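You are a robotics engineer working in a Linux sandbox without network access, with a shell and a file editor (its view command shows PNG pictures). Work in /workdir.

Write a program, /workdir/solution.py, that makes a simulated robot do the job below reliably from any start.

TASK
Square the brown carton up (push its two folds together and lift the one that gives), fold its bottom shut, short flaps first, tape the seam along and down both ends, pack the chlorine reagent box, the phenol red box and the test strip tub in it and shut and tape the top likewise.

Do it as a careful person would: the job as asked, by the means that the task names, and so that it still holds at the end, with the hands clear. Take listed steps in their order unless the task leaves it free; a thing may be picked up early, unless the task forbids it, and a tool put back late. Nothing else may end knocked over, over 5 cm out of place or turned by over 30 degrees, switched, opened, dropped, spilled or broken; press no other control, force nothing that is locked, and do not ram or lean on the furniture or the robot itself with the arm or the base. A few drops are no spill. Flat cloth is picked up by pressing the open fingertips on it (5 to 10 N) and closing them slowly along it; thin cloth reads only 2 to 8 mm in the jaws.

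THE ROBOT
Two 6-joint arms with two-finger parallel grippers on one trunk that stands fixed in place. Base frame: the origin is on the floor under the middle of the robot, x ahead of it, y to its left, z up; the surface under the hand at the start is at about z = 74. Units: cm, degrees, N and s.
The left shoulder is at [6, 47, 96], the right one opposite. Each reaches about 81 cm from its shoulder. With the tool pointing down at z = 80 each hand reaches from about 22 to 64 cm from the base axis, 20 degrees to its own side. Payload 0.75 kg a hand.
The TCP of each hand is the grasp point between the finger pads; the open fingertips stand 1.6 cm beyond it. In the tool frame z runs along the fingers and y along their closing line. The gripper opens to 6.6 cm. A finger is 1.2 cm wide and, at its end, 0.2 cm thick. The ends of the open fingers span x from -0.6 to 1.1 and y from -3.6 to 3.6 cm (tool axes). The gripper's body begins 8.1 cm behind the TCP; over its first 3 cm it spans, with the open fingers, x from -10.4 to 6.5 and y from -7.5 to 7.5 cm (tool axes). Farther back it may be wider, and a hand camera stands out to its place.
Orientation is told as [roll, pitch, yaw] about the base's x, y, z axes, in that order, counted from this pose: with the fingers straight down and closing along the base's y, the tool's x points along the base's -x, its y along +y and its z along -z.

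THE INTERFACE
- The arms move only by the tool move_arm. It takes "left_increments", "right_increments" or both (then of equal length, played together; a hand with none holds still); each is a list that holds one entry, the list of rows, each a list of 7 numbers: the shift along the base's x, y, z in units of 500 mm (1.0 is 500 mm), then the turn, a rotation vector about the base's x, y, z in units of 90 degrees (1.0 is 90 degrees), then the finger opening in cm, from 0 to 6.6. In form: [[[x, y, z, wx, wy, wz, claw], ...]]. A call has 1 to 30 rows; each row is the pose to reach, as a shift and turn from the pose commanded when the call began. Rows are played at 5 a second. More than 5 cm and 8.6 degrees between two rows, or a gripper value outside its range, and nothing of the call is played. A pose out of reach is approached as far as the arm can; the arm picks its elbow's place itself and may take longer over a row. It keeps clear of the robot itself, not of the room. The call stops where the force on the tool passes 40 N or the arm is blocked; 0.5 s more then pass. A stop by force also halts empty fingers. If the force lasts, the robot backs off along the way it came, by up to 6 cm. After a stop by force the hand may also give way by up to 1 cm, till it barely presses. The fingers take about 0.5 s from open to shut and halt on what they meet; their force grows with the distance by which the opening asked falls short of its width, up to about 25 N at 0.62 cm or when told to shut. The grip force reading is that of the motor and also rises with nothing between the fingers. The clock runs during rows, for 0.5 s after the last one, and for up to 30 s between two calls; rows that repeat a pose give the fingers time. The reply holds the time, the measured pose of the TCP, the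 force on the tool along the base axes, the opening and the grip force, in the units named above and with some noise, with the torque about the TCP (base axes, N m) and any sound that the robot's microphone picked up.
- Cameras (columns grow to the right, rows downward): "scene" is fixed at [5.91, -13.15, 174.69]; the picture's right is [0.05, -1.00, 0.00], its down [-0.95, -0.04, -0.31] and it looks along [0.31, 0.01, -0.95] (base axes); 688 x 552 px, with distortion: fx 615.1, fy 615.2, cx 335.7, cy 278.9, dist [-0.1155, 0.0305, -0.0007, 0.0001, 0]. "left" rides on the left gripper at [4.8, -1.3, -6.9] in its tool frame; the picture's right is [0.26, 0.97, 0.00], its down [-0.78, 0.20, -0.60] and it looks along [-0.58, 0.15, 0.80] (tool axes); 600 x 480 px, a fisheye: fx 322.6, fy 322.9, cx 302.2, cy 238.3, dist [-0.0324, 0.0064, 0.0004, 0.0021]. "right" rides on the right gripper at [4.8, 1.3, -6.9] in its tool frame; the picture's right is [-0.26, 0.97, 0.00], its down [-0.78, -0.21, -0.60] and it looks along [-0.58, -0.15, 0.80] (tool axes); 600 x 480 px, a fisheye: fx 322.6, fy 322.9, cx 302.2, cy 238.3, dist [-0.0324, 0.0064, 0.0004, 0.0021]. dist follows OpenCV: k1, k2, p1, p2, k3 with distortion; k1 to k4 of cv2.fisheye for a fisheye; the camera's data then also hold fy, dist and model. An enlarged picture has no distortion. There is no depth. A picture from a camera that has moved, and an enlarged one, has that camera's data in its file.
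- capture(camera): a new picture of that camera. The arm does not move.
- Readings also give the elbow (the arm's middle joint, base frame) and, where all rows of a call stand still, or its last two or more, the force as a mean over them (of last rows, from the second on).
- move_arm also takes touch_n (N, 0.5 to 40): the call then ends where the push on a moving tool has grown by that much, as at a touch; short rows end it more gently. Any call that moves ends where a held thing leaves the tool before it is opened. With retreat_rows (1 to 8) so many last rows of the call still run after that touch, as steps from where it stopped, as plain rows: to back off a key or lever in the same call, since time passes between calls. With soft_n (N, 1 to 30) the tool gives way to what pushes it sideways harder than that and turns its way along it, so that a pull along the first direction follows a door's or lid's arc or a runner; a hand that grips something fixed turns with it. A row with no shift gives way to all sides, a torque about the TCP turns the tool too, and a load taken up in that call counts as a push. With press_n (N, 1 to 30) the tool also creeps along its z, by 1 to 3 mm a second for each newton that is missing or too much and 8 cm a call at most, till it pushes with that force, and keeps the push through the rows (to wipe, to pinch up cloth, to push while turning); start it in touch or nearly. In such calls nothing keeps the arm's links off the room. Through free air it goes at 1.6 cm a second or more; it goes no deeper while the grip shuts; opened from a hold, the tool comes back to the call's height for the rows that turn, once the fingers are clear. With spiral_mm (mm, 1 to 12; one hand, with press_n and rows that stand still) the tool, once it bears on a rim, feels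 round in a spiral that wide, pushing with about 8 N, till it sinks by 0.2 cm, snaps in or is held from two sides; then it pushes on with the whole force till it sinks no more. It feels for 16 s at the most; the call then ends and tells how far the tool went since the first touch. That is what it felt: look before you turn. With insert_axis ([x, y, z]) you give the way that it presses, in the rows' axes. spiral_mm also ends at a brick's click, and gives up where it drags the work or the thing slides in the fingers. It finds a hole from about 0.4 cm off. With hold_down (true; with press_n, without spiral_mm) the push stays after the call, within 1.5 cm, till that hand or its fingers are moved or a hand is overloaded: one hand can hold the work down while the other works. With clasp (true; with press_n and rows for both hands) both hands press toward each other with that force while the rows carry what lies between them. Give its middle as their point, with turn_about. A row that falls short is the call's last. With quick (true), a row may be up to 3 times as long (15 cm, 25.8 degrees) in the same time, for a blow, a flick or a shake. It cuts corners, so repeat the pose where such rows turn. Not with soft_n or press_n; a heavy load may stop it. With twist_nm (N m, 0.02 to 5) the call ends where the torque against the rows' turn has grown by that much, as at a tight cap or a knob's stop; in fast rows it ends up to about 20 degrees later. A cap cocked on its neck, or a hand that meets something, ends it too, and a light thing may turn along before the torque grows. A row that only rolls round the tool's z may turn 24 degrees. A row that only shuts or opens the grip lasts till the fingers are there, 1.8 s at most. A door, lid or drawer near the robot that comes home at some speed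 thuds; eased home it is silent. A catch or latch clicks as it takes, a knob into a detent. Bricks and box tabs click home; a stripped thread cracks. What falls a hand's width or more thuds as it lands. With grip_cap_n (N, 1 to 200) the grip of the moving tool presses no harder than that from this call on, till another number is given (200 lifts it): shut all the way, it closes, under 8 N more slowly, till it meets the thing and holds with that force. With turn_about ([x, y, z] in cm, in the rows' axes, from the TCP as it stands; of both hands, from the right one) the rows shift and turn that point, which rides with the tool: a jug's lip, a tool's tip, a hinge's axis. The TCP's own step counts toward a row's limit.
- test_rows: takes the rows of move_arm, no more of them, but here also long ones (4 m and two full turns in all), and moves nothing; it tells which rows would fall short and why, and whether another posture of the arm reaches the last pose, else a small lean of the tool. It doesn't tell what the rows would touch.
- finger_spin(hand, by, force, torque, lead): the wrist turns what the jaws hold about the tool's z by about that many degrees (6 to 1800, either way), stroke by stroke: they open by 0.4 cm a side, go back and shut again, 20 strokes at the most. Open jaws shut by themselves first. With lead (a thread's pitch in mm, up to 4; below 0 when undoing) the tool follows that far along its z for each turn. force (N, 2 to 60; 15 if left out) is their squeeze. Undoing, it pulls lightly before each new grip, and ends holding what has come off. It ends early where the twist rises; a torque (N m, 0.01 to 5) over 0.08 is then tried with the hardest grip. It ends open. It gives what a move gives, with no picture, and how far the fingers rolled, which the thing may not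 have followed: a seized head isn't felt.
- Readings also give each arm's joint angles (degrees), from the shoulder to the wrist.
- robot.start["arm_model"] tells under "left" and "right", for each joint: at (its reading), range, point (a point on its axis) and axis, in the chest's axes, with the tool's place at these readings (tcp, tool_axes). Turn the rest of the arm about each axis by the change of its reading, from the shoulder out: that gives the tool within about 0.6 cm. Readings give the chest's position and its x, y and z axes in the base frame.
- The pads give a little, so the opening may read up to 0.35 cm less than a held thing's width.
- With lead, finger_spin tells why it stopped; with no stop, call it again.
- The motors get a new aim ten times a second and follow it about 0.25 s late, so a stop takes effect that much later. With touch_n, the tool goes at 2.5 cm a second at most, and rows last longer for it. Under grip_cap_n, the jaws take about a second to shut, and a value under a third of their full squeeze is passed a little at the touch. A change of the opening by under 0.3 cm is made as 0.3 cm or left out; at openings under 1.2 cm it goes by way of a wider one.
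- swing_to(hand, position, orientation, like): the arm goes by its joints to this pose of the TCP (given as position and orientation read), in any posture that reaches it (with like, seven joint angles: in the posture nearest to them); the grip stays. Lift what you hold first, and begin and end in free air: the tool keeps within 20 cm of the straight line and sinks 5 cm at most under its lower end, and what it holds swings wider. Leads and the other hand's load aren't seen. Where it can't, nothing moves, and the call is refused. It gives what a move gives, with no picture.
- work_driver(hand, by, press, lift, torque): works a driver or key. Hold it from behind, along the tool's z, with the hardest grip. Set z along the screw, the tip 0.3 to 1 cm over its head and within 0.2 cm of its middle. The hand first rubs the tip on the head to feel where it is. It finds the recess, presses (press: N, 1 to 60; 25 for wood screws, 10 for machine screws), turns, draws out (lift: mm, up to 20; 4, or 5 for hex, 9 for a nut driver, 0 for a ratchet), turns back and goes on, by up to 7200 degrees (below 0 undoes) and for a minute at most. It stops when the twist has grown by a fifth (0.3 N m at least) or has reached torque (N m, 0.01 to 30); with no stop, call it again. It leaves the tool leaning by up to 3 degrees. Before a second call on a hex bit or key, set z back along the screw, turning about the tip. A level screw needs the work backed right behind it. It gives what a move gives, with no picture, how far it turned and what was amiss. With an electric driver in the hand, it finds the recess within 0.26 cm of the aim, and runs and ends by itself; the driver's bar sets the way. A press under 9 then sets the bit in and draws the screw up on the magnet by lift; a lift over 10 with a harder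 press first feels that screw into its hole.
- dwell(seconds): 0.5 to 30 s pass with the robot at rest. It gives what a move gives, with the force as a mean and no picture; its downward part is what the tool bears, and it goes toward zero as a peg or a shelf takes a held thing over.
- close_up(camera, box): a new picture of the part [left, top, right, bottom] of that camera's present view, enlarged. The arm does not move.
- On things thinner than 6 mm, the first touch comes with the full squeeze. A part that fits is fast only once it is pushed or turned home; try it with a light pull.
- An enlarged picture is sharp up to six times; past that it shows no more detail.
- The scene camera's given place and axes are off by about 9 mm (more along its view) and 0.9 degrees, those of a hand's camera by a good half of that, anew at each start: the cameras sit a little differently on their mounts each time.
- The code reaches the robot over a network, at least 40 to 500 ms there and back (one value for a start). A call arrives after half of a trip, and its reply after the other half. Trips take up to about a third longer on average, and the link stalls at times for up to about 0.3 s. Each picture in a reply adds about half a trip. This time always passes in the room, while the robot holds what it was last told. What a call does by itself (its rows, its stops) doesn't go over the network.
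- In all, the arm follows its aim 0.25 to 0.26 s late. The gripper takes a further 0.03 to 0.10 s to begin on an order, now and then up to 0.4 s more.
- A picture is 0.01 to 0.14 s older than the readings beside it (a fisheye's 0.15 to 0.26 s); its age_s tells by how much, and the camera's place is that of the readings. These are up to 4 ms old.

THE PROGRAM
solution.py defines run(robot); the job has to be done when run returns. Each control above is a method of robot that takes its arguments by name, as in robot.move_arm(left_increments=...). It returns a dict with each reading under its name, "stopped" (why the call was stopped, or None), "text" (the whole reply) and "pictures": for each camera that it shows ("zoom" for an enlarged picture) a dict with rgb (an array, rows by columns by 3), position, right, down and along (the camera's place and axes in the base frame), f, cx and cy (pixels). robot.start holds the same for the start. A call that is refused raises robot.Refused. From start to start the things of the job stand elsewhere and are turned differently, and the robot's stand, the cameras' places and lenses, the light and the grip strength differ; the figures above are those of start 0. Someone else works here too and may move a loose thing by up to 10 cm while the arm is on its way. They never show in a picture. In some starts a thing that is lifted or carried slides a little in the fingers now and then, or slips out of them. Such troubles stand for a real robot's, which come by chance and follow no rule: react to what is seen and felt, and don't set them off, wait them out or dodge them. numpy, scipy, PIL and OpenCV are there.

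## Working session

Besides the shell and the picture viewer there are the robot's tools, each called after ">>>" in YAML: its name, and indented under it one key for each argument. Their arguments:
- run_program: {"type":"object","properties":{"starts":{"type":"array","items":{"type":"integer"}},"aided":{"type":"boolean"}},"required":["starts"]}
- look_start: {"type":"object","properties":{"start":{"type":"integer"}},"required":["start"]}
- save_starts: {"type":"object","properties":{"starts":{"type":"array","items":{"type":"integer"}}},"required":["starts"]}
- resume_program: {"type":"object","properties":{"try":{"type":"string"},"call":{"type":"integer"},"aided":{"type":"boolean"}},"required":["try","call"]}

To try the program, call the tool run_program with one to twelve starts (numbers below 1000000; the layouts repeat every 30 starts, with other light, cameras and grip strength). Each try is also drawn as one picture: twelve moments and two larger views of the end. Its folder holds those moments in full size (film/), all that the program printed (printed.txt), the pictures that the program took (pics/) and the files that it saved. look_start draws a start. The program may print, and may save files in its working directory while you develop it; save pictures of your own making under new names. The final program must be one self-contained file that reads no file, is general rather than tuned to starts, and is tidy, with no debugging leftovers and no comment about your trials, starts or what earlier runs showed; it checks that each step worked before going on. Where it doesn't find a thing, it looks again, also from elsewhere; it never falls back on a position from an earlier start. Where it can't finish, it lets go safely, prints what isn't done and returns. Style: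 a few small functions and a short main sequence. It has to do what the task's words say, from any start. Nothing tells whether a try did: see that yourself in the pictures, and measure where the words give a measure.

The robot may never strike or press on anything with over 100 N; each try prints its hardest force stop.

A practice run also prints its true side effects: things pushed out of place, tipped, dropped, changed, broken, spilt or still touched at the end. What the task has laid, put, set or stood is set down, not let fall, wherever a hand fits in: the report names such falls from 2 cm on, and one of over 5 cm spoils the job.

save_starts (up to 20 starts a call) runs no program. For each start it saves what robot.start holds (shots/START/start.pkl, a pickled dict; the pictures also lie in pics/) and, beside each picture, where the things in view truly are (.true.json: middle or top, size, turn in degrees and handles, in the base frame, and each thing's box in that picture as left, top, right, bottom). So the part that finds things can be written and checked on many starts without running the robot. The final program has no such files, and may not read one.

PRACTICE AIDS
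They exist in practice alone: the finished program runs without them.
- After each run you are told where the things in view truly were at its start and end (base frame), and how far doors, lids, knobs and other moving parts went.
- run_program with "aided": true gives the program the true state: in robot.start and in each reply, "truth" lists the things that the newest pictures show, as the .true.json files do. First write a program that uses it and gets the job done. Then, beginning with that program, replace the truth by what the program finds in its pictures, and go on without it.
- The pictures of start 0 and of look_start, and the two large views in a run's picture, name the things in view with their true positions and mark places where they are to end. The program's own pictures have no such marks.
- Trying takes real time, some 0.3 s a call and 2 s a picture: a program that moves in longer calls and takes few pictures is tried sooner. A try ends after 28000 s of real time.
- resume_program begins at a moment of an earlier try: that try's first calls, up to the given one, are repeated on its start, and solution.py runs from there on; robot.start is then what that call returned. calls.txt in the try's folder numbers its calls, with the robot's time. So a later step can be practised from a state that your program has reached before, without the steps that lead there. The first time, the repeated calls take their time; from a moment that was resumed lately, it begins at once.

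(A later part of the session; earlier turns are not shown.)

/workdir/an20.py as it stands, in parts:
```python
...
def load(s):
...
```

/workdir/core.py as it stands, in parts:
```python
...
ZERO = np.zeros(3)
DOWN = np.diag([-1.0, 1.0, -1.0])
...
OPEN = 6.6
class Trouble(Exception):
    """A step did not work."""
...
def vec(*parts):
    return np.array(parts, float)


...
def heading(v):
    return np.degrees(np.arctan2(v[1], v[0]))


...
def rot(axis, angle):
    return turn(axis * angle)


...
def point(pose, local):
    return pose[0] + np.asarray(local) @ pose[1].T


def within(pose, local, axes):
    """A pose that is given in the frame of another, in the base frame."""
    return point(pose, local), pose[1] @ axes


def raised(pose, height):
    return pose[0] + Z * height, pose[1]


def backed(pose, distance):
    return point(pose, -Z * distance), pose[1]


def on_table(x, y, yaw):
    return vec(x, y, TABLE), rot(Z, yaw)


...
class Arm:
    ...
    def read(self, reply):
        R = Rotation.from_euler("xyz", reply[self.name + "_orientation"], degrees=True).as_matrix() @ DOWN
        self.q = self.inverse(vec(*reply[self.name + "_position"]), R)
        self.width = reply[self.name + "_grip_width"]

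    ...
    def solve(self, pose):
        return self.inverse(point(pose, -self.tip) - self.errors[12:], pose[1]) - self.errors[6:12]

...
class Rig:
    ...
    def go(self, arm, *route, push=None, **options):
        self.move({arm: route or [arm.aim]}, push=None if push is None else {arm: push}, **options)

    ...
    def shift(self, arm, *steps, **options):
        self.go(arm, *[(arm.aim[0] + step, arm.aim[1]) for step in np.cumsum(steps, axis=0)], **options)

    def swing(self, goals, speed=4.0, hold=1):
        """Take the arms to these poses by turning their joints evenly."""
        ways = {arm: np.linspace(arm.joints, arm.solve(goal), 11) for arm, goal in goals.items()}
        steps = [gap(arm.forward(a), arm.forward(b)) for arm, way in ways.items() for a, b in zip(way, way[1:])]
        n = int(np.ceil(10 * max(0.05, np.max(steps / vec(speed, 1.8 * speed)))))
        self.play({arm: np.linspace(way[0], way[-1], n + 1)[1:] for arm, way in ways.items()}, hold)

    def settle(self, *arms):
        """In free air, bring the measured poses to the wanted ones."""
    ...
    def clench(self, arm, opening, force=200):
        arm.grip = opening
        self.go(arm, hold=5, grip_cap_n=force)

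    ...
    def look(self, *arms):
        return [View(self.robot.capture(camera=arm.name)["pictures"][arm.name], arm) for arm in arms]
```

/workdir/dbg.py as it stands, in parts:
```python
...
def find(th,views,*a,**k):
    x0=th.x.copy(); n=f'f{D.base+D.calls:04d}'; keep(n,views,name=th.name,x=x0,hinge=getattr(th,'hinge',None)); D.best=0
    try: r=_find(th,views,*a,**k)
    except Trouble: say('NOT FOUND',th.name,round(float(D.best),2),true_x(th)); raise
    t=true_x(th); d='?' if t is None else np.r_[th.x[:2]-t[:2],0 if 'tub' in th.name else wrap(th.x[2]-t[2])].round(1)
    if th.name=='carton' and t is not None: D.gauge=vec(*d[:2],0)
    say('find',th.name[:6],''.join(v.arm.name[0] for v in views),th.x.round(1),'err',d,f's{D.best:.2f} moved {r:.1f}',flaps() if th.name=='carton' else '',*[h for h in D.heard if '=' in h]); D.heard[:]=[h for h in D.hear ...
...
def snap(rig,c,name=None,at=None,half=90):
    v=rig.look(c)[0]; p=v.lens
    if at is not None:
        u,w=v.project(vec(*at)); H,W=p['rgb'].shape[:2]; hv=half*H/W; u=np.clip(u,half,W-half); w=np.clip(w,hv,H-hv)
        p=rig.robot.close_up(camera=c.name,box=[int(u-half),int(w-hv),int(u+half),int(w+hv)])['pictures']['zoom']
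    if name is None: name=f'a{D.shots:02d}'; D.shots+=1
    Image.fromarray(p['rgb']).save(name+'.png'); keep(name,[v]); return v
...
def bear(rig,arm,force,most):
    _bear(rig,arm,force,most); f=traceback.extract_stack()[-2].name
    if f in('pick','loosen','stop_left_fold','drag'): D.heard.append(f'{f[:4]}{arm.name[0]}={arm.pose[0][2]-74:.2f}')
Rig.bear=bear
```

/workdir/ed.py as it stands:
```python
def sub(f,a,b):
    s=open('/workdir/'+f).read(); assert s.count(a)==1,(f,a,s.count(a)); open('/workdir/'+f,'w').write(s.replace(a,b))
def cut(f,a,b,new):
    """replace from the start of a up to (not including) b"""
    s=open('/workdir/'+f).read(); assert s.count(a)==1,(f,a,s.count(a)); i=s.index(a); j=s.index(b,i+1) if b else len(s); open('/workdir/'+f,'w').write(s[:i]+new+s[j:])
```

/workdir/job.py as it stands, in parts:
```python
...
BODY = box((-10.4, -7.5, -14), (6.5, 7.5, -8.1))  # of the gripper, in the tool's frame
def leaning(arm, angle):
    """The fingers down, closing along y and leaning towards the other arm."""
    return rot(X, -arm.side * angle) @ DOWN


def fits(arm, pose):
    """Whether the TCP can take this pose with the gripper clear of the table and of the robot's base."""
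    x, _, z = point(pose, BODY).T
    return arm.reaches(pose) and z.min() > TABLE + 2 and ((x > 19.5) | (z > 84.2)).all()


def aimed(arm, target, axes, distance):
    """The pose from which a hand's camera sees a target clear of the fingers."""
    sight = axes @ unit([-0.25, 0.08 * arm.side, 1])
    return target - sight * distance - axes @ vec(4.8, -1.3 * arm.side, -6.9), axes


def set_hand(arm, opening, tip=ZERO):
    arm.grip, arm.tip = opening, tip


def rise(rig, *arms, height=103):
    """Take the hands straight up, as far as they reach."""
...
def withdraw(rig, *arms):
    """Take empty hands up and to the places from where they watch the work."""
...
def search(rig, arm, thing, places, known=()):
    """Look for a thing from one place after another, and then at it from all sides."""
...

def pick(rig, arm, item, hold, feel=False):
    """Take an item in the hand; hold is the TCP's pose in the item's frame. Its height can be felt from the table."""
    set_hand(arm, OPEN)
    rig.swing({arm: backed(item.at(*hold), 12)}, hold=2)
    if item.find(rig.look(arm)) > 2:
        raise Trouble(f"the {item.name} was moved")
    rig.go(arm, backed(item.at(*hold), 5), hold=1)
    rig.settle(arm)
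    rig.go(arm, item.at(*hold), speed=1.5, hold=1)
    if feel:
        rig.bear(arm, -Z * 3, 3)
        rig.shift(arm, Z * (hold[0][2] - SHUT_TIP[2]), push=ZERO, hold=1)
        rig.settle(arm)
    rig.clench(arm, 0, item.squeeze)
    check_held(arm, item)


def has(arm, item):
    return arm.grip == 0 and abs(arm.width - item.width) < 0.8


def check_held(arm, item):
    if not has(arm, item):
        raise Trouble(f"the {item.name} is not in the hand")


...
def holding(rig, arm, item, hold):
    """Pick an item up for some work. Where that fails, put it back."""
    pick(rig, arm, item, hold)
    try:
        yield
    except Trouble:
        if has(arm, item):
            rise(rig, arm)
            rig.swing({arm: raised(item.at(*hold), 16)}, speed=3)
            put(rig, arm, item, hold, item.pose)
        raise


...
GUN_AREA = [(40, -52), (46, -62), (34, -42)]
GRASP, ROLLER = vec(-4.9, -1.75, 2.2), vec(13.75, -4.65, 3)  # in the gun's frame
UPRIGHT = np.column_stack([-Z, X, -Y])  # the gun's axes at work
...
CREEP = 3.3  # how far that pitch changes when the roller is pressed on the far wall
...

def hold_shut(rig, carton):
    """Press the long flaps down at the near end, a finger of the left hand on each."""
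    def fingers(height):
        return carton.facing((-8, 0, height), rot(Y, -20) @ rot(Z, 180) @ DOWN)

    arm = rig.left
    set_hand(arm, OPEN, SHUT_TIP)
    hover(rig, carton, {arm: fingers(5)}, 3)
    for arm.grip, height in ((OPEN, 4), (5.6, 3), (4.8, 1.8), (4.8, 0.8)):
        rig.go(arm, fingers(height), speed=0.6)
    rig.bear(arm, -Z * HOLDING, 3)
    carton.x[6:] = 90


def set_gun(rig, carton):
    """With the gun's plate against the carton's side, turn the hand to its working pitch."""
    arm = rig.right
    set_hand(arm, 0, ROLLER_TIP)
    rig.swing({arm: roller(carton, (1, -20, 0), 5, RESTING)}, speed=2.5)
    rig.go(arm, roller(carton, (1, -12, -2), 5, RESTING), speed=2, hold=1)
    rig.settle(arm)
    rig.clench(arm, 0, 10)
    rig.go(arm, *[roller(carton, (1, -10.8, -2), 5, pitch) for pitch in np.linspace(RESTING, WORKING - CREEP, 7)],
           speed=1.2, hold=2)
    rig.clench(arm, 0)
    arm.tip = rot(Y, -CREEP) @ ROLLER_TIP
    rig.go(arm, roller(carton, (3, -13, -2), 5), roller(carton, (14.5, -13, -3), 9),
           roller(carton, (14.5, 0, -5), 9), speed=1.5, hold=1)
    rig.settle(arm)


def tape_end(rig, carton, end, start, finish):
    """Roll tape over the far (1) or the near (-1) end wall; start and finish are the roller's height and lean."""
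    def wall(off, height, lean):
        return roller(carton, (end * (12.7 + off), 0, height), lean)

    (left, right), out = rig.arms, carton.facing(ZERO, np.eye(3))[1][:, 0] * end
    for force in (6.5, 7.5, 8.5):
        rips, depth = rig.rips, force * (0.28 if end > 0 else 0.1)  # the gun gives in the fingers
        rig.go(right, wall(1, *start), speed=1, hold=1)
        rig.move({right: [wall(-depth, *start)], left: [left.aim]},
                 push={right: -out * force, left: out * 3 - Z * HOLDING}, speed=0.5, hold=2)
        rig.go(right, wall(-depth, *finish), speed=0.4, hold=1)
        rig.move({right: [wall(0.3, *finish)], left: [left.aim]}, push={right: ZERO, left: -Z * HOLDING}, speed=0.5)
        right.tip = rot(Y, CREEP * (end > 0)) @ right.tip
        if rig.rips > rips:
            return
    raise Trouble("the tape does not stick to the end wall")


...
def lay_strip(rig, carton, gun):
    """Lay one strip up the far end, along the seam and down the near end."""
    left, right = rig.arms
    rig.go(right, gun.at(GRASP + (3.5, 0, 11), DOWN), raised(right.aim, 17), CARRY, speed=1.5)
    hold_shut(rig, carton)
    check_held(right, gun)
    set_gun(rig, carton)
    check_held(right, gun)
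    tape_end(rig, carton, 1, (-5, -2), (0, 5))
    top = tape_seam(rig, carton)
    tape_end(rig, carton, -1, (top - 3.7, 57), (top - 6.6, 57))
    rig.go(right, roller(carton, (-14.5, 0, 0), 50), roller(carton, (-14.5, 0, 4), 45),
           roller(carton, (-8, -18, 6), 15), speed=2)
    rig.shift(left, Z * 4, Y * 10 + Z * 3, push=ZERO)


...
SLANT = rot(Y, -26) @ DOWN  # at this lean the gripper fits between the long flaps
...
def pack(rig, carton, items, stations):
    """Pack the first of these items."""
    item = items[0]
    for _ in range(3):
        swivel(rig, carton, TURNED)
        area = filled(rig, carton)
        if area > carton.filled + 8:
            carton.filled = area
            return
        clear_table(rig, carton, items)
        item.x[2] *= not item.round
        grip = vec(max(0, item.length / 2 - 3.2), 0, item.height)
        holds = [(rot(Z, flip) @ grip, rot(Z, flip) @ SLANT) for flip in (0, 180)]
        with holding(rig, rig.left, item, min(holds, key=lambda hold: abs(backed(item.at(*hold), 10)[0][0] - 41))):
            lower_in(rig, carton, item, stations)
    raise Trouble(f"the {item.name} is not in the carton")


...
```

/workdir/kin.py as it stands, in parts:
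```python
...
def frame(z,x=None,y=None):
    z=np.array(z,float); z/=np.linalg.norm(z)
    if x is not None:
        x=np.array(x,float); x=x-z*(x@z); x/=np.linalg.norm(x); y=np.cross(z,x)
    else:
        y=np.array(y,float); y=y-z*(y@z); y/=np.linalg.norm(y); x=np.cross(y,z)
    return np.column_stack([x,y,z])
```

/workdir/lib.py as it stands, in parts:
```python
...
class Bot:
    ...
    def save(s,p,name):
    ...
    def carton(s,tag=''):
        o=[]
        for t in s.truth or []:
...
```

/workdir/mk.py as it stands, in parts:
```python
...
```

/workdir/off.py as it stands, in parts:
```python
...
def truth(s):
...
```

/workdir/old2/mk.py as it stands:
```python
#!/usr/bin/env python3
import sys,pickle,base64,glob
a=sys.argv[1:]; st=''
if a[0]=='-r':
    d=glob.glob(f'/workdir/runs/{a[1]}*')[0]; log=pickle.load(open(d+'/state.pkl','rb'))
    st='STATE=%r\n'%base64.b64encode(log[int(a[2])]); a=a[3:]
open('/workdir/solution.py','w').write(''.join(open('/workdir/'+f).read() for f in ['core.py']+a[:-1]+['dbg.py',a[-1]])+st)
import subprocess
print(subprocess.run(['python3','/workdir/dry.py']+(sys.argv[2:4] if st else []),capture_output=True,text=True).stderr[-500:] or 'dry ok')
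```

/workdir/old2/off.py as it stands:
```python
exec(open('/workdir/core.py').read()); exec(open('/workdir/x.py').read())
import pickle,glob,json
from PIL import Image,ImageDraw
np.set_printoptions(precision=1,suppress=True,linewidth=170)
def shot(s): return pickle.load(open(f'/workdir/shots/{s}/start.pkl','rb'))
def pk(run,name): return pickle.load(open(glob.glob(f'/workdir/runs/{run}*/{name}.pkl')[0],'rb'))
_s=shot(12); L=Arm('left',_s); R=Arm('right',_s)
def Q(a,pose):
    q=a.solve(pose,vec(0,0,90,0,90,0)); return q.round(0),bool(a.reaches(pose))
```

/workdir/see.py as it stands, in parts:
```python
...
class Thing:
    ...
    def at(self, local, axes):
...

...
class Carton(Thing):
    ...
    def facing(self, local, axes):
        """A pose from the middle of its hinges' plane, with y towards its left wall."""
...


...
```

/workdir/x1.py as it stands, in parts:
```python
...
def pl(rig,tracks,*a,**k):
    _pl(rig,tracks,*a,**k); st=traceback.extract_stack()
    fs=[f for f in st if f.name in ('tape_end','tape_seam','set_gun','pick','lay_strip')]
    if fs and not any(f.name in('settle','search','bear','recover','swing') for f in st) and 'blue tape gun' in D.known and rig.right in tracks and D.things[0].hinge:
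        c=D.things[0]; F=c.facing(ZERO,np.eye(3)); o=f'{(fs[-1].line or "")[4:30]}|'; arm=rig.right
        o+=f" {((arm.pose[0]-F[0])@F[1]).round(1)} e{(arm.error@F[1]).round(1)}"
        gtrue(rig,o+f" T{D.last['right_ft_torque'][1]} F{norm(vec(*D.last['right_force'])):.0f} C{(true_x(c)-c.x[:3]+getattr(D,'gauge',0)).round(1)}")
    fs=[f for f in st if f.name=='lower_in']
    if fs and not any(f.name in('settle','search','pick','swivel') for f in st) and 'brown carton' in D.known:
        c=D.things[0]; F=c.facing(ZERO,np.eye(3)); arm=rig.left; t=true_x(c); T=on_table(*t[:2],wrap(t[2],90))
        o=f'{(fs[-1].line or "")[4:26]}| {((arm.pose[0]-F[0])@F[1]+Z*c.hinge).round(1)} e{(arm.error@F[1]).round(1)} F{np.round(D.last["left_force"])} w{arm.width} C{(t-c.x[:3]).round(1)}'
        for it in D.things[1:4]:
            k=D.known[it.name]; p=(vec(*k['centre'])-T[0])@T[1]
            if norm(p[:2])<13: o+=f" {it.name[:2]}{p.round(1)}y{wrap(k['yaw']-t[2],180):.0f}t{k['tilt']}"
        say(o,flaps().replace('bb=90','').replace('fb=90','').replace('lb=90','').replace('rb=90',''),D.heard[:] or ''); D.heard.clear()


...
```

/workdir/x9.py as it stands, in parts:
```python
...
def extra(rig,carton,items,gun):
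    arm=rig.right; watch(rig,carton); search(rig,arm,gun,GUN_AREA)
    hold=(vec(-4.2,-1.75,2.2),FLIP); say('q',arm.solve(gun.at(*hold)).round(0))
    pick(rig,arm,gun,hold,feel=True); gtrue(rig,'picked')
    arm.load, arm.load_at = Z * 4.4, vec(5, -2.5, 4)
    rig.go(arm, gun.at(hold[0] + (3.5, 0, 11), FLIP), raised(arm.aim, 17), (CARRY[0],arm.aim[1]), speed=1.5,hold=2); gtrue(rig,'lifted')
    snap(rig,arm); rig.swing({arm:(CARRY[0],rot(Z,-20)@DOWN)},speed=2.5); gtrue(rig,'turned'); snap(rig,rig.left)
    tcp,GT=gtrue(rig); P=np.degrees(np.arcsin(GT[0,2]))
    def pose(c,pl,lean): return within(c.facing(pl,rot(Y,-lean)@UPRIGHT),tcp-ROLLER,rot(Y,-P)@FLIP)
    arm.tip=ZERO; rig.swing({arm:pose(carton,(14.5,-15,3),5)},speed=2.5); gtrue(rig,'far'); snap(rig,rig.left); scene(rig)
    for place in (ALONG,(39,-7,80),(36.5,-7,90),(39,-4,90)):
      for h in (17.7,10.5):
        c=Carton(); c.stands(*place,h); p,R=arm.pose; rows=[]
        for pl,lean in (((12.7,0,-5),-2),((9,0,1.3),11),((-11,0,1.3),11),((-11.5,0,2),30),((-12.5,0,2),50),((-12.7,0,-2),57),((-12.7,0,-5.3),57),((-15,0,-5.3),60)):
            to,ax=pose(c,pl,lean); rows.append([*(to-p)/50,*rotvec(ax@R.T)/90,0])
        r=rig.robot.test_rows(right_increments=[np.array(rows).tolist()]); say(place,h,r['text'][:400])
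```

```bash
cd /workdir; grep -v TEXT runs/107*/log.txt | cut -c1-420 | tail -n +5; ./ms 107 '[as]0*' 4
```

```text
[454] q [-26 24 123 2 33 139]
[456] find tape g r [39.9 -59.1 10.2] err [-0.6 -0.3 0.2] s0.91 moved 0.2
[463] picked p0 k-0 [0.3 -0.3 0.7] ro [30.7 -48.9 -14.7] w2.19 ['pickr=2.27']
[464] lifted p50 k-0 [-0.7 -0.4 -0.1] ro [19.5 -40.9 -6.8] w2.19
[467] turned p49 k-0 [-0.7 0.3 -0.1] ro [-7.1 -39.1 -6.6] w2.19
[468] p49 k-0 [-0.7 0.3 -0.1] ro [-7.1 -39.1 -6.6] w2.19
[469] far p49 k-1 [-0.9 0 0.2] ro [14.6 -14.9 2.8] w2.19
[472] [36.5 -7 80] 17.7 every row is in reach
[473] [36.5 -7 80] 10.5 every row is in reach
[474] (39, -7, 80) 17.7 every row is in reach
[475] (39, -7, 80) 10.5 every row is in reach
[476] (36.5, -7, 90) 17.7 right hand would fall short: row 1 (row 1: the arm is stretched; short by 0.4 cm and 0.0 degrees; another posture of the arm reaches the last pose)
[477] (36.5, -7, 90) 10.5 every row is in reach
[478] (39, -4, 90) 17.7 right hand would fall short: row 1, 2 (row 1: the arm is stretched; short by 5.7 cm and 4.0 degrees; another posture of the arm reaches the last pose)
[479] (39, -4, 90) 10.5 right hand would fall short: row 1 (row 1: the arm is stretched; short by 2.3 cm and 1.0 degrees; another posture of the arm reaches the last pose)
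4
```

View /workdir/v/m.jpg

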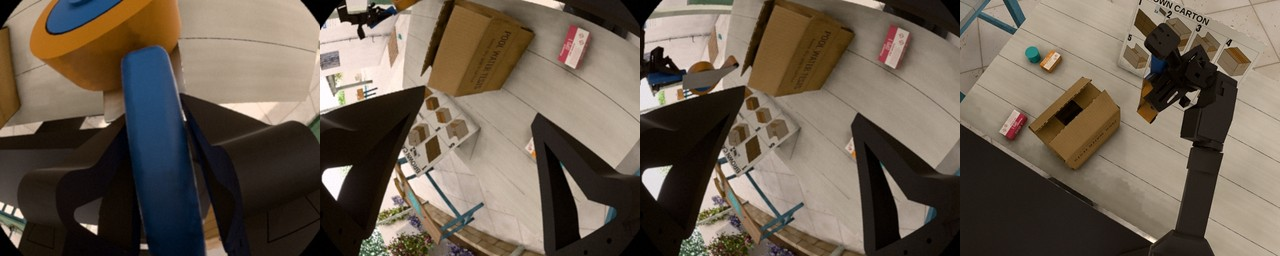

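```bash
cd /workdir; cat > an41.py <<'E'
from off import *
exec(open('/workdir/job.py').read())
FLIP=rot(Z,180)@DOWN; o=[]
for s in range(30):
    t=truth(s).get('blue tape gun')
    if not t: o.append(f'{s}:?'); continue
    P=on_table(*t['centre'][:2],t['yaw']); pose=within(P,(-4,-1.75,2.2),FLIP); q=R.solve(pose)
    o.append(f"{s}:({t['centre'][0]:.0f},{t['centre'][1]:.0f},{t['yaw']:.0f}) q3={q[2]:.0f} q6={q[5]:.0f} x{point(pose,BODY)[:,0].min():.0f}")
print('; '.join(o))
E
python3 an41.py; python3 -c "
from PIL import Image
a=Image.open('/workdir/shots/0/pics/000_scene.png'); b=Image.open('/workdir/shots/3/pics/000_scene.png')
W=Image.new('RGB',(1280,520)); W.paste(a.resize((640,513)),(0,0)); W.paste(b.resize((640,513)),(640,0)); W.save('/workdir/v/m.jpg',quality=88)"
```

```text
0:?; 1:(40,-59,10) q3=123 q6=145 x25; 2:?; 3:?; 4:?; 5:(46,-62,16) q3=107 q6=138 x30; 6:(50,-67,24) q3=90 q6=126 x34; 7:?; 8:?; 9:?; 10:?; 11:?; 12:?; 13:?; 14:?; 15:(49,-48,21) q3=108 q6=153 x33; 16:(42,-51,-4) q3=126 q6=174 x27; 17:?; 18:?; 19:(40,-63,2) q3=121 q6=147 x25; 20:(50,-45,-8) q3=110 q6=-171 x34; 21:?; 22:(42,-60,-10) q3=122 q6=166 x26; 23:?; 24:(41,-60,0) q3=122 q6=154 x27; 25:?; 26:?; 27:?; 28:?; 29:(31,-56,32) q3=140 q6=119 x16
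```

View /workdir/v/m.jpg

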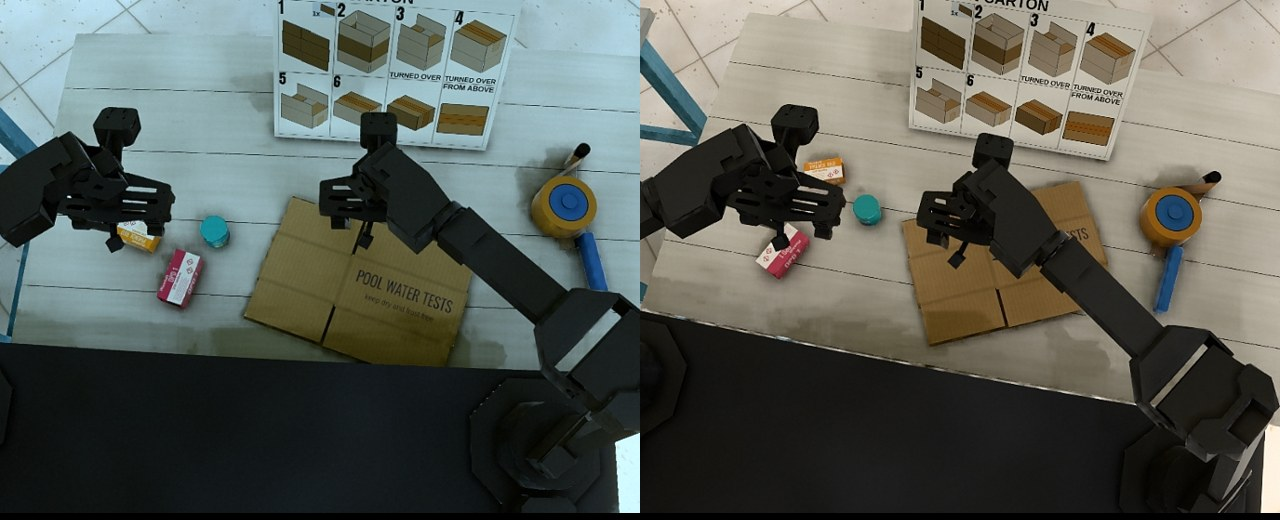

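```bash
cd /workdir; python3 -c "
import json; d=json.load(open('v/layouts.json')); print(type(d),len(d)); k=list(d)[0] if isinstance(d,dict) else 0; print(str(d[k])[:600])"
```

```text
<class 'dict'> 30
{'carton': [34.8, -12.7, -17.0], 'tape gun': [46.1, -60.1, 9.0], 'chlorine reagent box': [32.3, 13.2, -15.0], 'phenol red box': [40.5, 22.4, 71.0], 'test strip tub': [41.3, 7.6, -40.0]}
```

```bash
cd /workdir; cat > an41.py <<'E'
from off import *
exec(open('/workdir/job.py').read())
FLIP=rot(Z,180)@DOWN; o=[]; d=json.load(open('v/layouts.json'))
for s,l in d.items():
    if 'tape gun' not in l: o.append(f'{s}:?'); continue
    x=l['tape gun']; P=on_table(*x); pose=within(P,(-4,-1.75,2.2),FLIP); q=R.solve(pose); b=point(pose,(-10.4,0,-8))
    o.append(f"{s}:({x[0]:.0f},{x[1]:.0f},{x[2]:.0f}) q3={q[2]:.0f} q6={q[5]:.0f} b({b[0]:.0f},{b[1]:.0f})")
print('; '.join(o))
print({s:np.round(l['carton']).astype(int).tolist() for s,l in d.items()})
E
python3 an41.py
```

```text
0:(46,-60,9) q3=110 q6=148 b(32,-64); 1:(40,-59,10) q3=123 q6=145 b(27,-63); 2:(51,-53,-7) q3=104 q6=177 b(37,-53); 3:(53,-43,-10) q3=100 q6=-166 b(39,-42); 4:(45,-62,32) q3=107 q6=121 b(33,-71); 5:(46,-62,16) q3=107 q6=138 b(33,-68); 6:(50,-67,24) q3=90 q6=126 b(37,-75); 7:(40,-57,10) q3=125 q6=147 b(26,-62); 8:(43,-55,15) q3=119 q6=147 b(30,-61); 9:(48,-54,12) q3=108 q6=154 b(35,-59); 10:(41,-59,32) q3=117 q6=122 b(30,-69); 11:(50,-50,-4) q3=108 q6=177 b(36,-51); 12:(41,-50,2) q3=128 q6=168 b(27,-53); 13:(44,-62,-30) q3=117 q6=-173 b(31,-56); 14:(40,-55,9) q3=127 q6=152 b(26,-59); 15:(49,-48,21) q3=108 q6=153 b(36,-55); 16:(42,-51,-4) q3=126 q6=174 b(28,-52); 17:(46,-66,4) q3=104 q6=146 b(32,-69); 18:(52,-60,12) q3=94 q6=148 b(38,-65); 19:(40,-63,2) q3=121 q6=147 b(25,-65); 20:(50,-45,-8) q3=110 q6=-171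 b(35,-45); 21:(42,-55,10) q3=123 q6=152 b(28,-59); 22:(42,-60,-10) q3=122 q6=166 b(27,-59); 23:(37,-65,14) q3=121 q6=129 b(24,-70); 24:(41,-60,0) q3=122 q6=154 b(27,-62); 25:(59,-58,26) q3=73 q6=138 b(47,-66); 26:(42,-66,38) q3=105 q6=108 b(32,-76); 27:(42,-55,10) q3=123 q6=152 b(28,-59); 28:(48,-48,-11) q3=113 q6=-172 b(34,-47); 29:(31,-56,32) q3=140 q6=119 b(20,-65)
{'0': [35, -13, -17], '1': [39, -17, 0], '2': [36, -13, 28], '3': [38, -7, 24], '4': [37, -17, -18], '5': [37, -23, 12], '6': [42, -17, -14], '7': [39, -17, 0], '8': [35, -14, 12], '9': [46, -11, 0], '10': [37, -17, 16], '11': [46, -11, -9], '12': [36, -4, 12], '13': [40, -20, -19], '14': [43, -8, -18], '15': [37, -6, -19], '16': [37, -7, 13], '17': [38, -29, 9], '18': [36, -17, 27], '19': [31, -15, -15], '20': [37, -9, -21], '21': [39, -17, 0], '22': [35, -16, -3], '23': [42, -15, -11], '24': [38, -12, 3], '25': [44, -11, 9], '26': [44, -23, 3], '27': [41, -24, 2], '28': [34, -11, 34], '29': [38, -10, 19]}
```

```bash
cd /workdir; cp job.py old2/job_unflipped.py; python3 - <<'E'
from ed import *
cut('job.py','def pick(rig, arm, item, hold, feel=False):','def has(','''def reach_for(rig, arm, item, hold):
    """Bring the open fingers round an item; hold is the TCP's pose in the item's frame."""
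    set_hand(arm, OPEN)
    rig.swing({arm: backed(item.at(*hold), 12)}, hold=2)
    if item.find(rig.look(arm)) > 2:
        raise Trouble(f"the {item.name} was moved")
    rig.go(arm, backed(item.at(*hold), 5), hold=1)
    rig.settle(arm)
    rig.go(arm, item.at(*hold), speed=1.5, hold=1)


def grip(rig, arm, item):
    rig.clench(arm, 0, item.squeeze)
    check_held(arm, item)


''')
sub('job.py','''    pick(rig, arm, item, hold)
    try:''','''    reach_for(rig, arm, item, hold)
    grip(rig, arm, item)
    try:''')
sub('job.py','''        grip = vec(max(0, item.length / 2 - 3.2), 0, item.height)
        holds = [(rot(Z, flip) @ grip, rot(Z, flip) @ SLANT) for flip in (0, 180)]''','''        spot = vec(max(0, item.length / 2 - 3.2), 0, item.height)
        holds = [(rot(Z, flip) @ spot, rot(Z, flip) @ SLANT) for flip in (0, 180)]''')
cut('job.py','GRASP, ROLLER = vec(','def hold_shut(','''GRASP, ROLLER = vec(-5, -1.75, 2.4), vec(13.75, -4.65, 3)  # in the gun's frame
UPRIGHT = np.column_stack([-Z, X, -Y])  # the gun's axes at work
FLIPPED = rot(Z, 180) @ DOWN  # the hand's axes on the gun, its camera towards the nose
CARRY = vec(38, -50, 101)
# The gun pivots between the pads. The hand's pitch to it when the handle rests on the gripper, and at work:
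RESTING, WORKING = 50, 38
HOLDING = 17  # the force with which the left hand holds the carton down
ROLLER_TIP = (ROLLER - GRASP) @ rot(Y, -WORKING) @ FLIPPED


def roller(carton, place, lean, pitch=WORKING):
    """The pose of the right hand's tip that puts the gun's roller at this place of the carton."""
    axes = rot(Y, -pitch) @ FLIPPED
    return within(carton.facing(place, rot(Y, -lean) @ UPRIGHT), GRASP - ROLLER + axes @ ROLLER_TIP, axes)


def carried(arm, pose):
    """The pose at the carrying place for which the wrist is turned as for this one."""
    return CARRY, rot(Z, heading(CARRY - arm.shoulder) - heading(pose[0] - arm.shoulder)) @ pose[1]


def take_gun(rig, gun):
    """Take the gun by the front of its handle, at a height that is felt from the table."""
    arm = rig.right
    search(rig, arm, gun, GUN_AREA)
    set_hand(arm, OPEN)
    holds = [(GRASP - X * 1.5, rot(Z, twist) @ FLIPPED) for twist in (0, 4, -4, 8, -8, 12, -12)]
    reach_for(rig, arm, gun, max(holds, key=lambda hold: abs(arm.solve(gun.at(*hold))[5]) < 168))
    rig.bear(arm, -Z * 3, 3)
    rig.shift(arm, Z * 0.9, gun.pose[1][:, 0] * 2.5, push=ZERO, speed=1.5, hold=1)
    rig.settle(arm)
    grip(rig, arm, gun)
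    gun.home = gun.home or arm.pose
    arm.load, arm.load_at = Z * 4.4, vec(4.5, 2.5, 4.5)


def over_home(home, ahead, height, lean=0):
    """The hand's pose ahead of the one in which the gun lies on the table and above it, leaning back."""
    return within(home, (ahead, 0, -height), rot(Y, lean))


def lift_gun(rig, gun):
    arm, start = rig.right, rig.right.aim
    rig.go(arm, over_home(start, 1, 6), over_home(start, 2, 20, 20), speed=1.5)
    rig.swing({arm: carried(arm, start)}, speed=2.5)
    check_held(arm, gun)


def return_gun(rig, gun):
    """Lay the gun down where it was taken. Its nose comes down first."""
    arm = rig.right
    rise(rig, *rig.arms, height=98)
    arm.tip = ZERO
    rig.swing({arm: (CARRY, DOWN)}, speed=2.5)
    rig.swing({arm: carried(arm, gun.home)}, speed=2.5)
    rig.swing({arm: over_home(gun.home, 1, 18, 20)}, speed=2.5)
    rig.go(arm, over_home(gun.home, 2, 10, 20), over_home(gun.home, 0, 5, 10), speed=0.8)
    arm.load = ZERO
    rig.go(arm, over_home(gun.home, -1.5, 1.5), over_home(gun.home, -1.5, 0), speed=0.8, hold=2)
    check_held(arm, gun)
    rig.clench(arm, OPEN)
    gun.home = None
    rig.go(arm, backed(arm.aim, 12), hold=2)


''')
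cut('job.py','def set_gun(','def tape_end(','''def set_gun(rig, carton):
    """With the gun's plate against the carton's side, turn the hand to its working pitch."""
    arm = rig.right
    rig.swing({arm: (CARRY, DOWN)}, speed=2.5)
    set_hand(arm, 0, ROLLER_TIP)
    rig.swing({arm: roller(carton, (1, -20, -1), 5, RESTING + 8)}, speed=2.5)
    rig.go(arm, roller(carton, (1, -12, -3), 5, RESTING), speed=2, hold=1)
    rig.settle(arm)
    rig.clench(arm, 0, 10)
    rig.go(arm, roller(carton, (1, -10.8, -3), 5), speed=1, hold=2)
    rig.clench(arm, 0)
    rig.go(arm, roller(carton, (3, -13, -3), 5), roller(carton, (14.5, -13, -4), 9),
           roller(carton, (14.5, 0, -5), 9), speed=1.5, hold=1)
    rig.settle(arm)


''')
sub('job.py','for force in (6.5, 7.5, 8.5):','for force in (7.5, 8.5, 9):')
sub('job.py','''        right.tip = rot(Y, CREEP * (end > 0)) @ right.tip
''','')
sub('job.py','''    rig.go(right, gun.at(GRASP + (3.5, 0, 11), DOWN), raised(right.aim, 17), CARRY, speed=1.5)
    hold_shut(rig, carton)
    check_held(right, gun)
''','''    lift_gun(rig, gun)
    hold_shut(rig, carton)
''')
sub('x1.py',"'set_gun','pick','lay_strip'","'set_gun','take_gun','lay_strip','lift_gun','return_gun'")
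sub('x1.py',"'settle','search','bear','recover','swing'","'settle','search','bear','recover','reach_for'")
sub('dbg.py',"('pick','loosen'","('take_gun','loosen'")
E
cat dry.py | head -70; python3 - <<'E'
exec(open('/workdir/off.py').read()); exec(open('/workdir/job.py').read())
print(ROLLER_TIP, vec(6.5,2.5,0.5)@rot(Y,-WORKING)@FLIPPED)
h=within(on_table(45,-55,0),GRASP,FLIPPED); p=over_home(h,2,20,20); print(p[0],p[1][:,2])
E
```

```text
"""Runs solution.py against a mock that only follows the commands."""
import sys,pickle,glob,os,io,json,contextlib,numpy as np,runpy
os.makedirs('/tmp/dry',exist_ok=True); os.chdir('/tmp/dry')
for s in (sys.argv[1:] or ['12']):
    g=runpy.run_path('/workdir/solution.py'); g=g['run'].__globals__; vec=g['vec']
    st=pickle.load(open(f'/workdir/shots/{int(s)%30}/start.pkl','rb')); known=json.load(open('/workdir/v/layouts.json'))[str(int(s)%30)]
    class Mock:
        Refused=ZeroDivisionError
        def __init__(s): s.start=dict(st,truth=[])
        def __getattr__(s,n):
            def f(**k):
                for v in (k.get('left_increments'),k.get('right_increments')):
                    if v:
                        a=np.vstack([np.zeros(7),v[0]]); r=g['Rotation'].from_rotvec(a[:,3:6]*90,degrees=True)
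                        assert np.linalg.norm(np.diff(a[:,:3],axis=0),axis=1).max()*50<5 and np.degrees((r[1:]*r[:-1].inv()).magnitude()).max()<8.6,'row too long'
                return dict(s.start,stopped=None,text='',pictures=dict(st['pictures'],zoom=st['pictures']['scene']))
            return f
    rd=g['Arm'].read
    def read(s,r):
        if not hasattr(s,'joints'): return rd(s,r)
        s.q=s.joints; s.width=s.grip or getattr(g['D'],'width',0)
    g['Arm'].read=read
    def find(th,views,*a,**k):
        if not th.x[:2].any(): th.x[:3]=known[th.name]
        if hasattr(th,'width'): g['D'].width=th.width
        if th.name=='carton' and len(th.x)==4 and g['D'].calls>getattr(g['D'],'bore',1e9): th.x[:3]=44.2,-1,-2
        import traceback
        if th.name=='carton' and len(th.x)==4 and th.x[3]<6 and 'square' in [f.name for f in traceback.extract_stack()]:
            g['D'].sq=getattr(g['D'],'sq',0)+1
            if g['D'].sq>3: th.x[3]=10
        return 0
    g['Thing'].find=find
    g['Thing'].stayed=lambda *a:True
    def guesses(th,views): find(th,views); return [th.x]
    g['Thing'].guesses=guesses
    def bear(rig,arm,force,most,**k): rig.go(arm,push=force); g['D'].bore=g['D'].calls
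    g['Rig'].bear=bear
    g['Rig'].look=lambda s,*c:[]
    g['fit']=lambda v,m,x,*a,**k:(np.array(x,float),1)
    g['keep']=lambda *a,**k:0; g['snap']=g['scene']=g['gtrue']=lambda *a,**k:0; g['STRICT']=1
    if os.path.exists('/workdir/dry_extra.py'): exec(open('/workdir/dry_extra.py').read())
    o=io.StringIO()
    g['LOG']=o
    try:
        with contextlib.redirect_stdout(o): g['run'](Mock())
    finally:
        L=o.getvalue().split('\n'); bad=[l for l in L if any(w in l for w in ('CRASH','RANGE','TROUBLE','GAVE','CLEAR'))]
        if os.environ.get('VERBOSE'): print(o.getvalue())
        print(s,'dry',[l for l in L if '==' in l][-1:],*bad[:5],sep='\n ' if bad else ' ')
[15.14  2.9  11.07] [ 5.43 -2.5   3.61]
[ 42.   -56.75  96.4 ] [ 0.34 -0.   -0.94]
```

```bash
cd /workdir; python3 - <<'E'
from ed import *
sub('job.py','vec(4.5, 2.5, 4.5)','vec(5, -2.5, 4)')
E
cat dry_extra.py | head -30; python3 mk.py -r 098_start1 7 -l 7 -s -c 130 x1.py 2>&1 | tail -8
```

```text
_pl=g['_play']
def pl(rig,tracks,*a,**k):
    import traceback
    who=[f.name for f in traceback.extract_stack()]
    if 'swing' in who:
      for arm,rows in tracks.items():
        for q in rows:
            pose=arm.pose_at(q); P=np.vstack([g['point'](pose,g['BODY']),g['point'](pose,[[0,3.4,1.6],[0,-3.4,1.6]])]); x,y,z=P.T
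            lim=79.5 if 'calibrate' in who else 79.2
            if z.min()<lim or ((x<19)&(z<84.2)).any() or ((x>61)&(y<10)&(z<75+(x-59)*1.3)).any():
                g['say']('CLEAR',arm.name,who[-5:-2],pose[0].round(1),z.min().round(1),x.min().round(1),x.max().round(1)); break
    return _pl(rig,tracks,*a,**k)
g['_play']=pl

_pl2=g['_play']
def pl2(rig,tracks,*a,**k):
    import traceback
    who=[f.name for f in traceback.extract_stack()]; c=g['D'].things[0]
    if 'swing' in who and c.x[:2].any():
      B=c.model.shape(c.x).reshape(-1,3); Bl=(B-c.pose[0])@c.pose[1]; lo,hi=Bl.min(0)-0.8,Bl.max(0)+0.8
      for arm,rows in tracks.items():
        for q in rows:
            pose=arm.pose_at(q); w=arm.grip/2+0.2
            P=np.vstack([g['point'](pose,g['edge_points'](g['BODY'][None]).reshape(-1,3)),g['point'](pose,[[0,s*w,z] for s in(1,-1) for z in (1.6,-2,-5)])]); P=(P-c.pose[0])@c.pose[1]
            if ((P>lo)&(P<hi)).all(1).any(): g['say']('CLEAR carton',arm.name,who[-6:-2],pose[0].round(1)); break
    return _pl2(rig,tracks,*a,**k)
g['_play']=pl2

_tk=g['Rig'].take
def tk(rig,reply):
resume 098_start1 call 442
1 dry ['[503] == 8 turn the carton over t=0']
 
```

>>> resume_program:
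  try: "098_start1"
  call: 442
  aided: true

```text
start 1: the program ran to its end; ended at 969 s after 88 calls; force stops 0; side effects: none; picture: runs/108_start1/film.png
truly, at the start (base frame, cm): brown carton middle [39.1, -16.7, 74.2], turned -90.0 degrees; chlorine reagent box middle [30.0, 9.6, 75.7], turned 127.0 degrees; brown carton inside top [34.6, -16.7, 81.8], turned -90.0 degrees; phenol red box middle [43.3, 10.4, 75.5], turned -88.0 degrees; test strip tub middle [54.2, -1.8, 76.2], turned 62.0 degrees; brown carton back wall middle [39.1, -31.7, 75.1], turned to 178.0 degrees (shut 90.0, open 0.0); brown carton back top flap middle [48.0, -31.7, 75.1], turned to 0.0 degrees (shut 90.0, open 0.0); brown carton back bottom flap middle [30.2, -31.7, 75.1], turned to 0.0 degrees (shut 90.0, open 0.0); brown carton left bottom flap middle [30.6, -13.2, 74.8], turned to 0.0 degrees (shut 90.0, open 0.0); brown carton front top flap middle [48.0, -16.7, 74.2], turned to 0.0 degrees (shut 90.0, open 0.0); brown carton left wall middle [39.1, -13.2, 74.8], turned to 2.0 degrees (shut 90.0, open 0.0); brown carton left top flap middle [47.6, -13.2, 74.8], turned to 0.0 degrees (shut 90.0, open 0.0); brown carton front bottom flap middle [30.2, -16.7, 74.2], turned to 0.0 degrees (shut 90.0, open 0.0); blue tape gun middle [40.5, -58.8, 76.9], turned 10.0 degrees; leaflet middle [76.0, -24.2, 87.3], turned -90.0 degrees
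truly, at the end (base frame, cm): brown carton middle [35.1, -13.3, 86.6], turned -14.0 degrees; chlorine reagent box middle [27.2, 16.3, 75.7], turned -179.0 degrees; brown carton inside top [37.0, -5.8, 91.1], turned -14.0 degrees; phenol red box middle [54.9, 19.0, 75.5], turned -3.0 degrees; test strip tub middle [53.6, 26.4, 76.2], turned 82.0 degrees; brown carton front bottom flap middle [36.1, -9.6, 91.7], turned to 90.3 degrees (shut 90.0, open 0.0); brown carton right bottom flap middle [43.9, -7.7, 91.3], turned to 90.0 degrees (shut 90.0, open 0.0); brown carton left bottom flap middle [29.7, -3.9, 91.3], turned to 90.0 degrees (shut 90.0, open 0.0); brown carton back bottom flap middle [37.5, -2.0, 91.7], turned to 90.3 degrees (shut 90.0, open 0.0); brown carton right wall middle [47.6, -8.5, 86.6], turned to 91.6 degrees (shut 90.0, open 0.0); brown carton back wall middle [38.4, 1.7, 86.6], turned to 88.4 degrees (shut 90.0, open 0.0); brown carton left wall middle [25.9, -3.1, 86.6], turned to 91.6 degrees (shut 90.0, open 0.0); brown carton front top flap middle [35.1, -13.3, 77.8], turned to -0.1 degrees (shut 90.0, open 0.0); brown carton back top flap middle [38.4, 1.6, 77.8], turned to 1.4 degrees (shut 90.0, open 0.0); brown carton left top flap middle [26.0, -3.1, 78.2], turned to 1.2 degrees (shut 90.0, open 0.0)
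truly, parts that move: brown carton back wall turns from 90 (shut) to 0 (open) degrees: 178 at the start, 88.4 to 178 on the way, 88.4 at the end; brown carton back top flap turns from 90 (shut) to 0 (open) degrees: 0 at the start, -1.2 to 1.4 on the way, 1.4 at the end; brown carton back bottom flap turns from 90 (shut) to 0 (open) degrees: 0 at the start, 0 to 90.3 on the way, 90.3 at the end; brown carton left bottom flap turns from 90 (shut) to 0 (open) degrees: 0 at the start, 0 to 90 on the way, 90 at the end; brown carton front top flap turns from 90 (shut) to 0 (open) degrees: 0 at the start, -0.2 to 2 on the way, -0.1 at the end; brown carton left wall turns from 90 (shut) to 0 (open) degrees: 2 at the start, 2 to 91.6 on the way, 91.6 at the end; brown carton left top flap turns from 90 (shut) to 0 (open) degrees: 0 at the start, 0 to 1.2 on the way, 1.2 at the end; brown carton front bottom flap turns from 90 (shut) to 0 (open) degrees: 0 at the start, 0 to 90.3 on the way, 90.3 at the end
```

```bash
cd /workdir; cut -c1-170 runs/108*/log.txt | tail -n +5
```

```text
[456] find tape g r [39.9 -59.1 10.1] err [-0.6 -0.3 0.1] s0.91 moved 0.1
[464] shift(arm, Z * 0.9, gun.po| [13.2 -53.7 -15.2] e[0.2 0.2 -0.2] T-0.18 F6 C[-0 -0 0.5] p0 k-1 [0.8 -0.2 0.1] ro [30.7 -49 -14.6] w6.59 ['taker=1.87']
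[468] (rig, arm, gun)| [13 -53.9 -15] e[-0 0 -0] T-0.07 F6 C[-0 -0 0.5] p-0 k-0 [0.5 -0.3 0.3] ro [30.7 -48.8 -14.7] w2.19
[469] go(arm, over_home(start, 1| [15.2 -53 4.9] e[0.3 0.1 -0.1] T0.15 F9 C[-0 -0 0.5] p49 k-0 [-0.5 -0.4 -0.5] ro [32.1 -48.3 -3.3] w2.19
[470] swing({arm: carried(arm, s| [12 -42.3 9.3] e[0.1 0.1 -0] T-0.05 F11 C[-0 -0 0.5] p49 k-0 [-0.6 -0.3 -0.6] ro [23.7 -34.6 -4.2] w2.19
[484] swing({arm: (CARRY, DOWN)}| [12.2 -42.3 9.3] e[0.3 0.1 0] T-0.32 F8 C[0 0.3 0.7] p48 k-0 [-0.3 0.3 -0.4] ro [-1.8 -42.3 -4.1] w2.19
[485] swing({arm: roller(carton,| [0.7 -26.8 -0.1] e[-0.2 -0.5 -0.4] T0.17 F7 C[0 0.3 0.7] p48 k-0 [-0.4 0 -0.2] ro [0.7 -24 -1.4] w2.19
[486] go(arm, roller(carton, (1,| [1.1 -16.1 -2.3] e[0.1 -0.2 0.2] T0.2 F10 C[0 0.3 0.7] p48 k-0 [-0.5 0.1 -0.3] ro [1 -13.2 -3.3] w2.19
[490] clench(arm, 0, 10)| [0.8 -15.9 -2.6] e[-0.2 0 -0.1] T-0.11 F7 C[0 0.3 0.7] p48 k-0 [-0.5 0.1 -0.3] ro [0.7 -12.9 -3.6] w2.19
[491] go(arm, roller(carton, (1,| [1.1 -11.2 -3.1] e[0.1 -0.4 -0.1] T0.23 F9 C[0.1 0.3 0.7] p40 k-1 [-0.5 0.1 -0.2] ro [0.9 -10.6 -3.7] w2.2
[492] clench(arm, 0)| [1.2 -11.1 -3.1] e[0.2 -0.3 -0.1] T0.15 F9 C[0.1 0.3 0.7] p40 k-1 [-0.6 0.1 -0.2] ro [0.9 -10.6 -3.7] w2.19
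[493] go(arm, roller(carton, (3,| [14.4 -0 -5] e[-0.1 -0 0] T0.28 F13 C[0.1 0.3 0.7] p40 k-1 [-0.7 0.1 -0.1] ro [14.1 0.6 -5.6] w2.19
[494] go(right, wall(1, *start),| [13.8 -0.1 -5.1] e[0.1 -0.1 -0.1] T-0.08 F14 C[0.1 0.3 0.7] p40 k-1 [-0.6 0.1 -0.1] ro [13.4 0.5 -5.7] w2.19
[495] move({right: [wall(-depth,| [9.9 0.1 -5.4] e[-0.7 0.1 -0.4] T-1.07 F18 C[-0.2 0.2 0.2] p40 k8 [-0.7 0.1 -0.1] ro [12.5 0.8 -6.6] w2.43
[496] go(right, wall(-depth, *fi| [9.6 0.3 -0.4] e[-1 0.3 -0.4] T-0.56 F13 C[-0.2 0.2 -0.1] p39 k9 [-0.7 0.1 -0.1] ro [12.5 0.8 -1.2] w2.43 ['rip, rip']
[497] move({right: [wall(0.3, *f| [12.7 -0.2 0.1] e[-0.3 -0.2 0.1] T0.03 F15 C[-0.2 0.2 -0.1] p44 k-0 [-1 0.1 -0.3] ro [12.6 1.7 -1] w2.19
[498] go(right, seam(12.8, 2.6, | [9.2 -0.2 3.3] e[0 -0.2 -0.4] T0.33 F15 C[-0.2 0.2 -0.1] p45 k0 [-1 0.1 -0.3] ro [9.3 1.8 2.3] w2.19
[502] go(right, seam(1, top), sp| [1.8 -0.5 2.9] e[0.8 -0.5 -0] T0.06 F12 C[-0.2 0.2 -0.1] p44 k-0 [-0.9 0.1 -0.3] ro [1.8 1.1 1.9] w2.19 ['rip', 'rip, rip']
[505] go(right, seam(-10.8, top)| [-10.3 -0.3 2.9] e[0.5 -0.3 -0.1] T-0.11 F8 C[-0.2 0.2 -0.1] p44 k-1 [-0.9 0.1 -0.3] ro [-10.4 1.4 2] w2.19 ['rip, rip, rip']
[510] go(right, seam(-11, top + | [-11.2 -0.3 3.6] e[-0.2 -0.3 0.1] T0.25 F5 C[-0.2 0.2 -0.1] p43 k-1 [-0.9 0.1 -0.3] ro [-11.3 1.1 2.7] w2.19
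[511] go(right, seam(-11.5, top | [-13.6 -0.2 2.4] e[-0.3 -0.2 -0.5] T0.49 F8 C[-0.2 0.2 -0.1] p44 k-1 [-0.7 0.2 -0.4] ro [-13.4 1.4 1.6] w2.19
[512] go(right, wall(1, *start),| [-13.8 -0.1 -1.2] e[-0.1 -0.1 -0.5] T0.54 F1 C[-0.2 0.2 -0.1] p44 k-1 [-0.6 0.2 -0.3] ro [-13.6 1.5 -1.9] w2.19
[513] move({right: [wall(-depth,| [-11.5 -0.2 -0.9] e[0.5 -0.2 -0.1] T0.8 F14 C[-0.2 0.2 -0.1] p41 k-9 [-0.8 0.2 -0.5] ro [-13 0.4 -3.6] w2.38 ['rip']
[514] go(right, wall(-depth, *fi| [-11.4 -0.3 -3.6] e[0.5 -0.3 0.1] T0.85 F7 C[-0.2 0.2 -0.1] p40 k-9 [-0.8 0.2 -0.5] ro [-13.1 0.2 -6.3] w2.38
[515] move({right: [wall(0.3, *f| [-13 -0.2 -4] e[-0 -0.2 -0.4] T0.08 F8 C[-0.2 0.3 -0.1] p41 k-9 [-0.8 0.2 -0.4] ro [-14.7 0.4 -6.7] w2.38
[516] go(right, roller(carton, (| [-7.8 -18.3 5.6] e[0.2 -0.3 -0.4] T-0.03 F9 C[-0.2 0.3 -0.1] p44 k-6 [-1.1 -0 -0.5] ro [-9.7 -16.7 4.4] w2.26 ['snap']
[518] (rig, *rig.arms, height=98| [-7.8 -18.2 5.7] e[0.2 -0.2 -0.3] T0.03 F7 C[-0.3 0.3 0.2] p44 k-6 [-1 -0 -0.4] ro [-9.7 -16.5 4.6] w2.26
[519] swing({arm: (CARRY, DOWN)}| [11.9 -42.3 9.3] e[-0 0 0] T-0.5 F9 C[-0.3 0.3 0.2] p47 k-4 [-1 0.3 -0.6] ro [-3 -41.3 -4.1] w2.24
[521] swing({arm: carried(arm, g| [12.3 -42.4 9.1] e[0.4 -0 -0.2] T0.39 F7 C[-0.3 0.3 0.2] p48 k-4 [-1.2 -0.4 -0.8] ro [25.4 -35.4 -4.5] w2.22
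[522] swing({arm: over_home(gun.| [13.9 -53.5 2.7] e[-0 0 -0.3] T0.49 F12 C[-0.3 0.3 0.2] p48 k-4 [-1 -0.4 -0.7] ro [31.8 -49.9 -5.3] w2.22
[523] go(arm, over_home(gun.home| [13.3 -53.9 -10] e[0.3 -0 -0] T-0.04 F6 C[-0.3 0.3 0.2] p27 k-0 [-0.8 -0.4 -0.2] ro [31.8 -48.8 -14.8] w2.19
[524] go(arm, over_home(gun.home| [11.4 -54.4 -15.2] e[-0.2 0.1 -0.2] T0.27 F6 C[-0.3 0.3 0.2] p0 k-1 [-0.4 -0.3 0.1] ro [30.1 -49.4 -14.7] w2.19
[525] clench(arm, OPEN)| [11.4 -54.4 -15.4] e[-0.2 0.1 -0.4] T-0.04 F3 C[-0.3 0.3 0.2] p0 k-1 [-0.4 -0.2 -0.1] ro [30.1 -49.4 -14.7] w6.59
[526] go(arm, backed(arm.aim, 12| [11.9 -54.5 -3.2] e[0.2 0.1 -0.2] T-0.22 F6 C[-0.3 0.3 0.2] p0 k-1 [0.1 -0.6 12.1] ro [30.1 -49.4 -14.7] w6.59
[530] find carton lr [36.6 -5.8 75.6 92.9 88 88 91 91.7] err [-0.1 -0 -0.4] s0.89 moved 0.3 W=92 bb=90 bt=1 fb=90 lb=90 lt=1 rb=90
[530] == 8 turn the carton over t=968
```

```bash
cd /workdir; cat > x10.py <<'E'
def extra(rig,carton,items,gun):
    c=carton; top=c.facing(ZERO,np.eye(3)); left,right=rig.arms
    for arm,loc,f,i in ((right,(-11,0,-3),55,20),(right,(11,0,-3),-35,50),(left,(0,0,0),0,20)):
        t=point(top,loc)
        for d in (24,28,33):
            pose=aimed(arm,t,rot(Y,-f)@leaning(arm,i),d)
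            if fits(arm,pose): rig.swing({arm:pose},hold=2); snap(rig,arm,at=t,half=170); withdraw(rig,arm); break
E
python3 mk.py -r 108 8 -l 7 -s -c 130 x10.py 2>&1 | tail -3
```

```text
resume 108_start1 call 530
1 dry ['[530] == 8 turn the carton over t=0']
 
```

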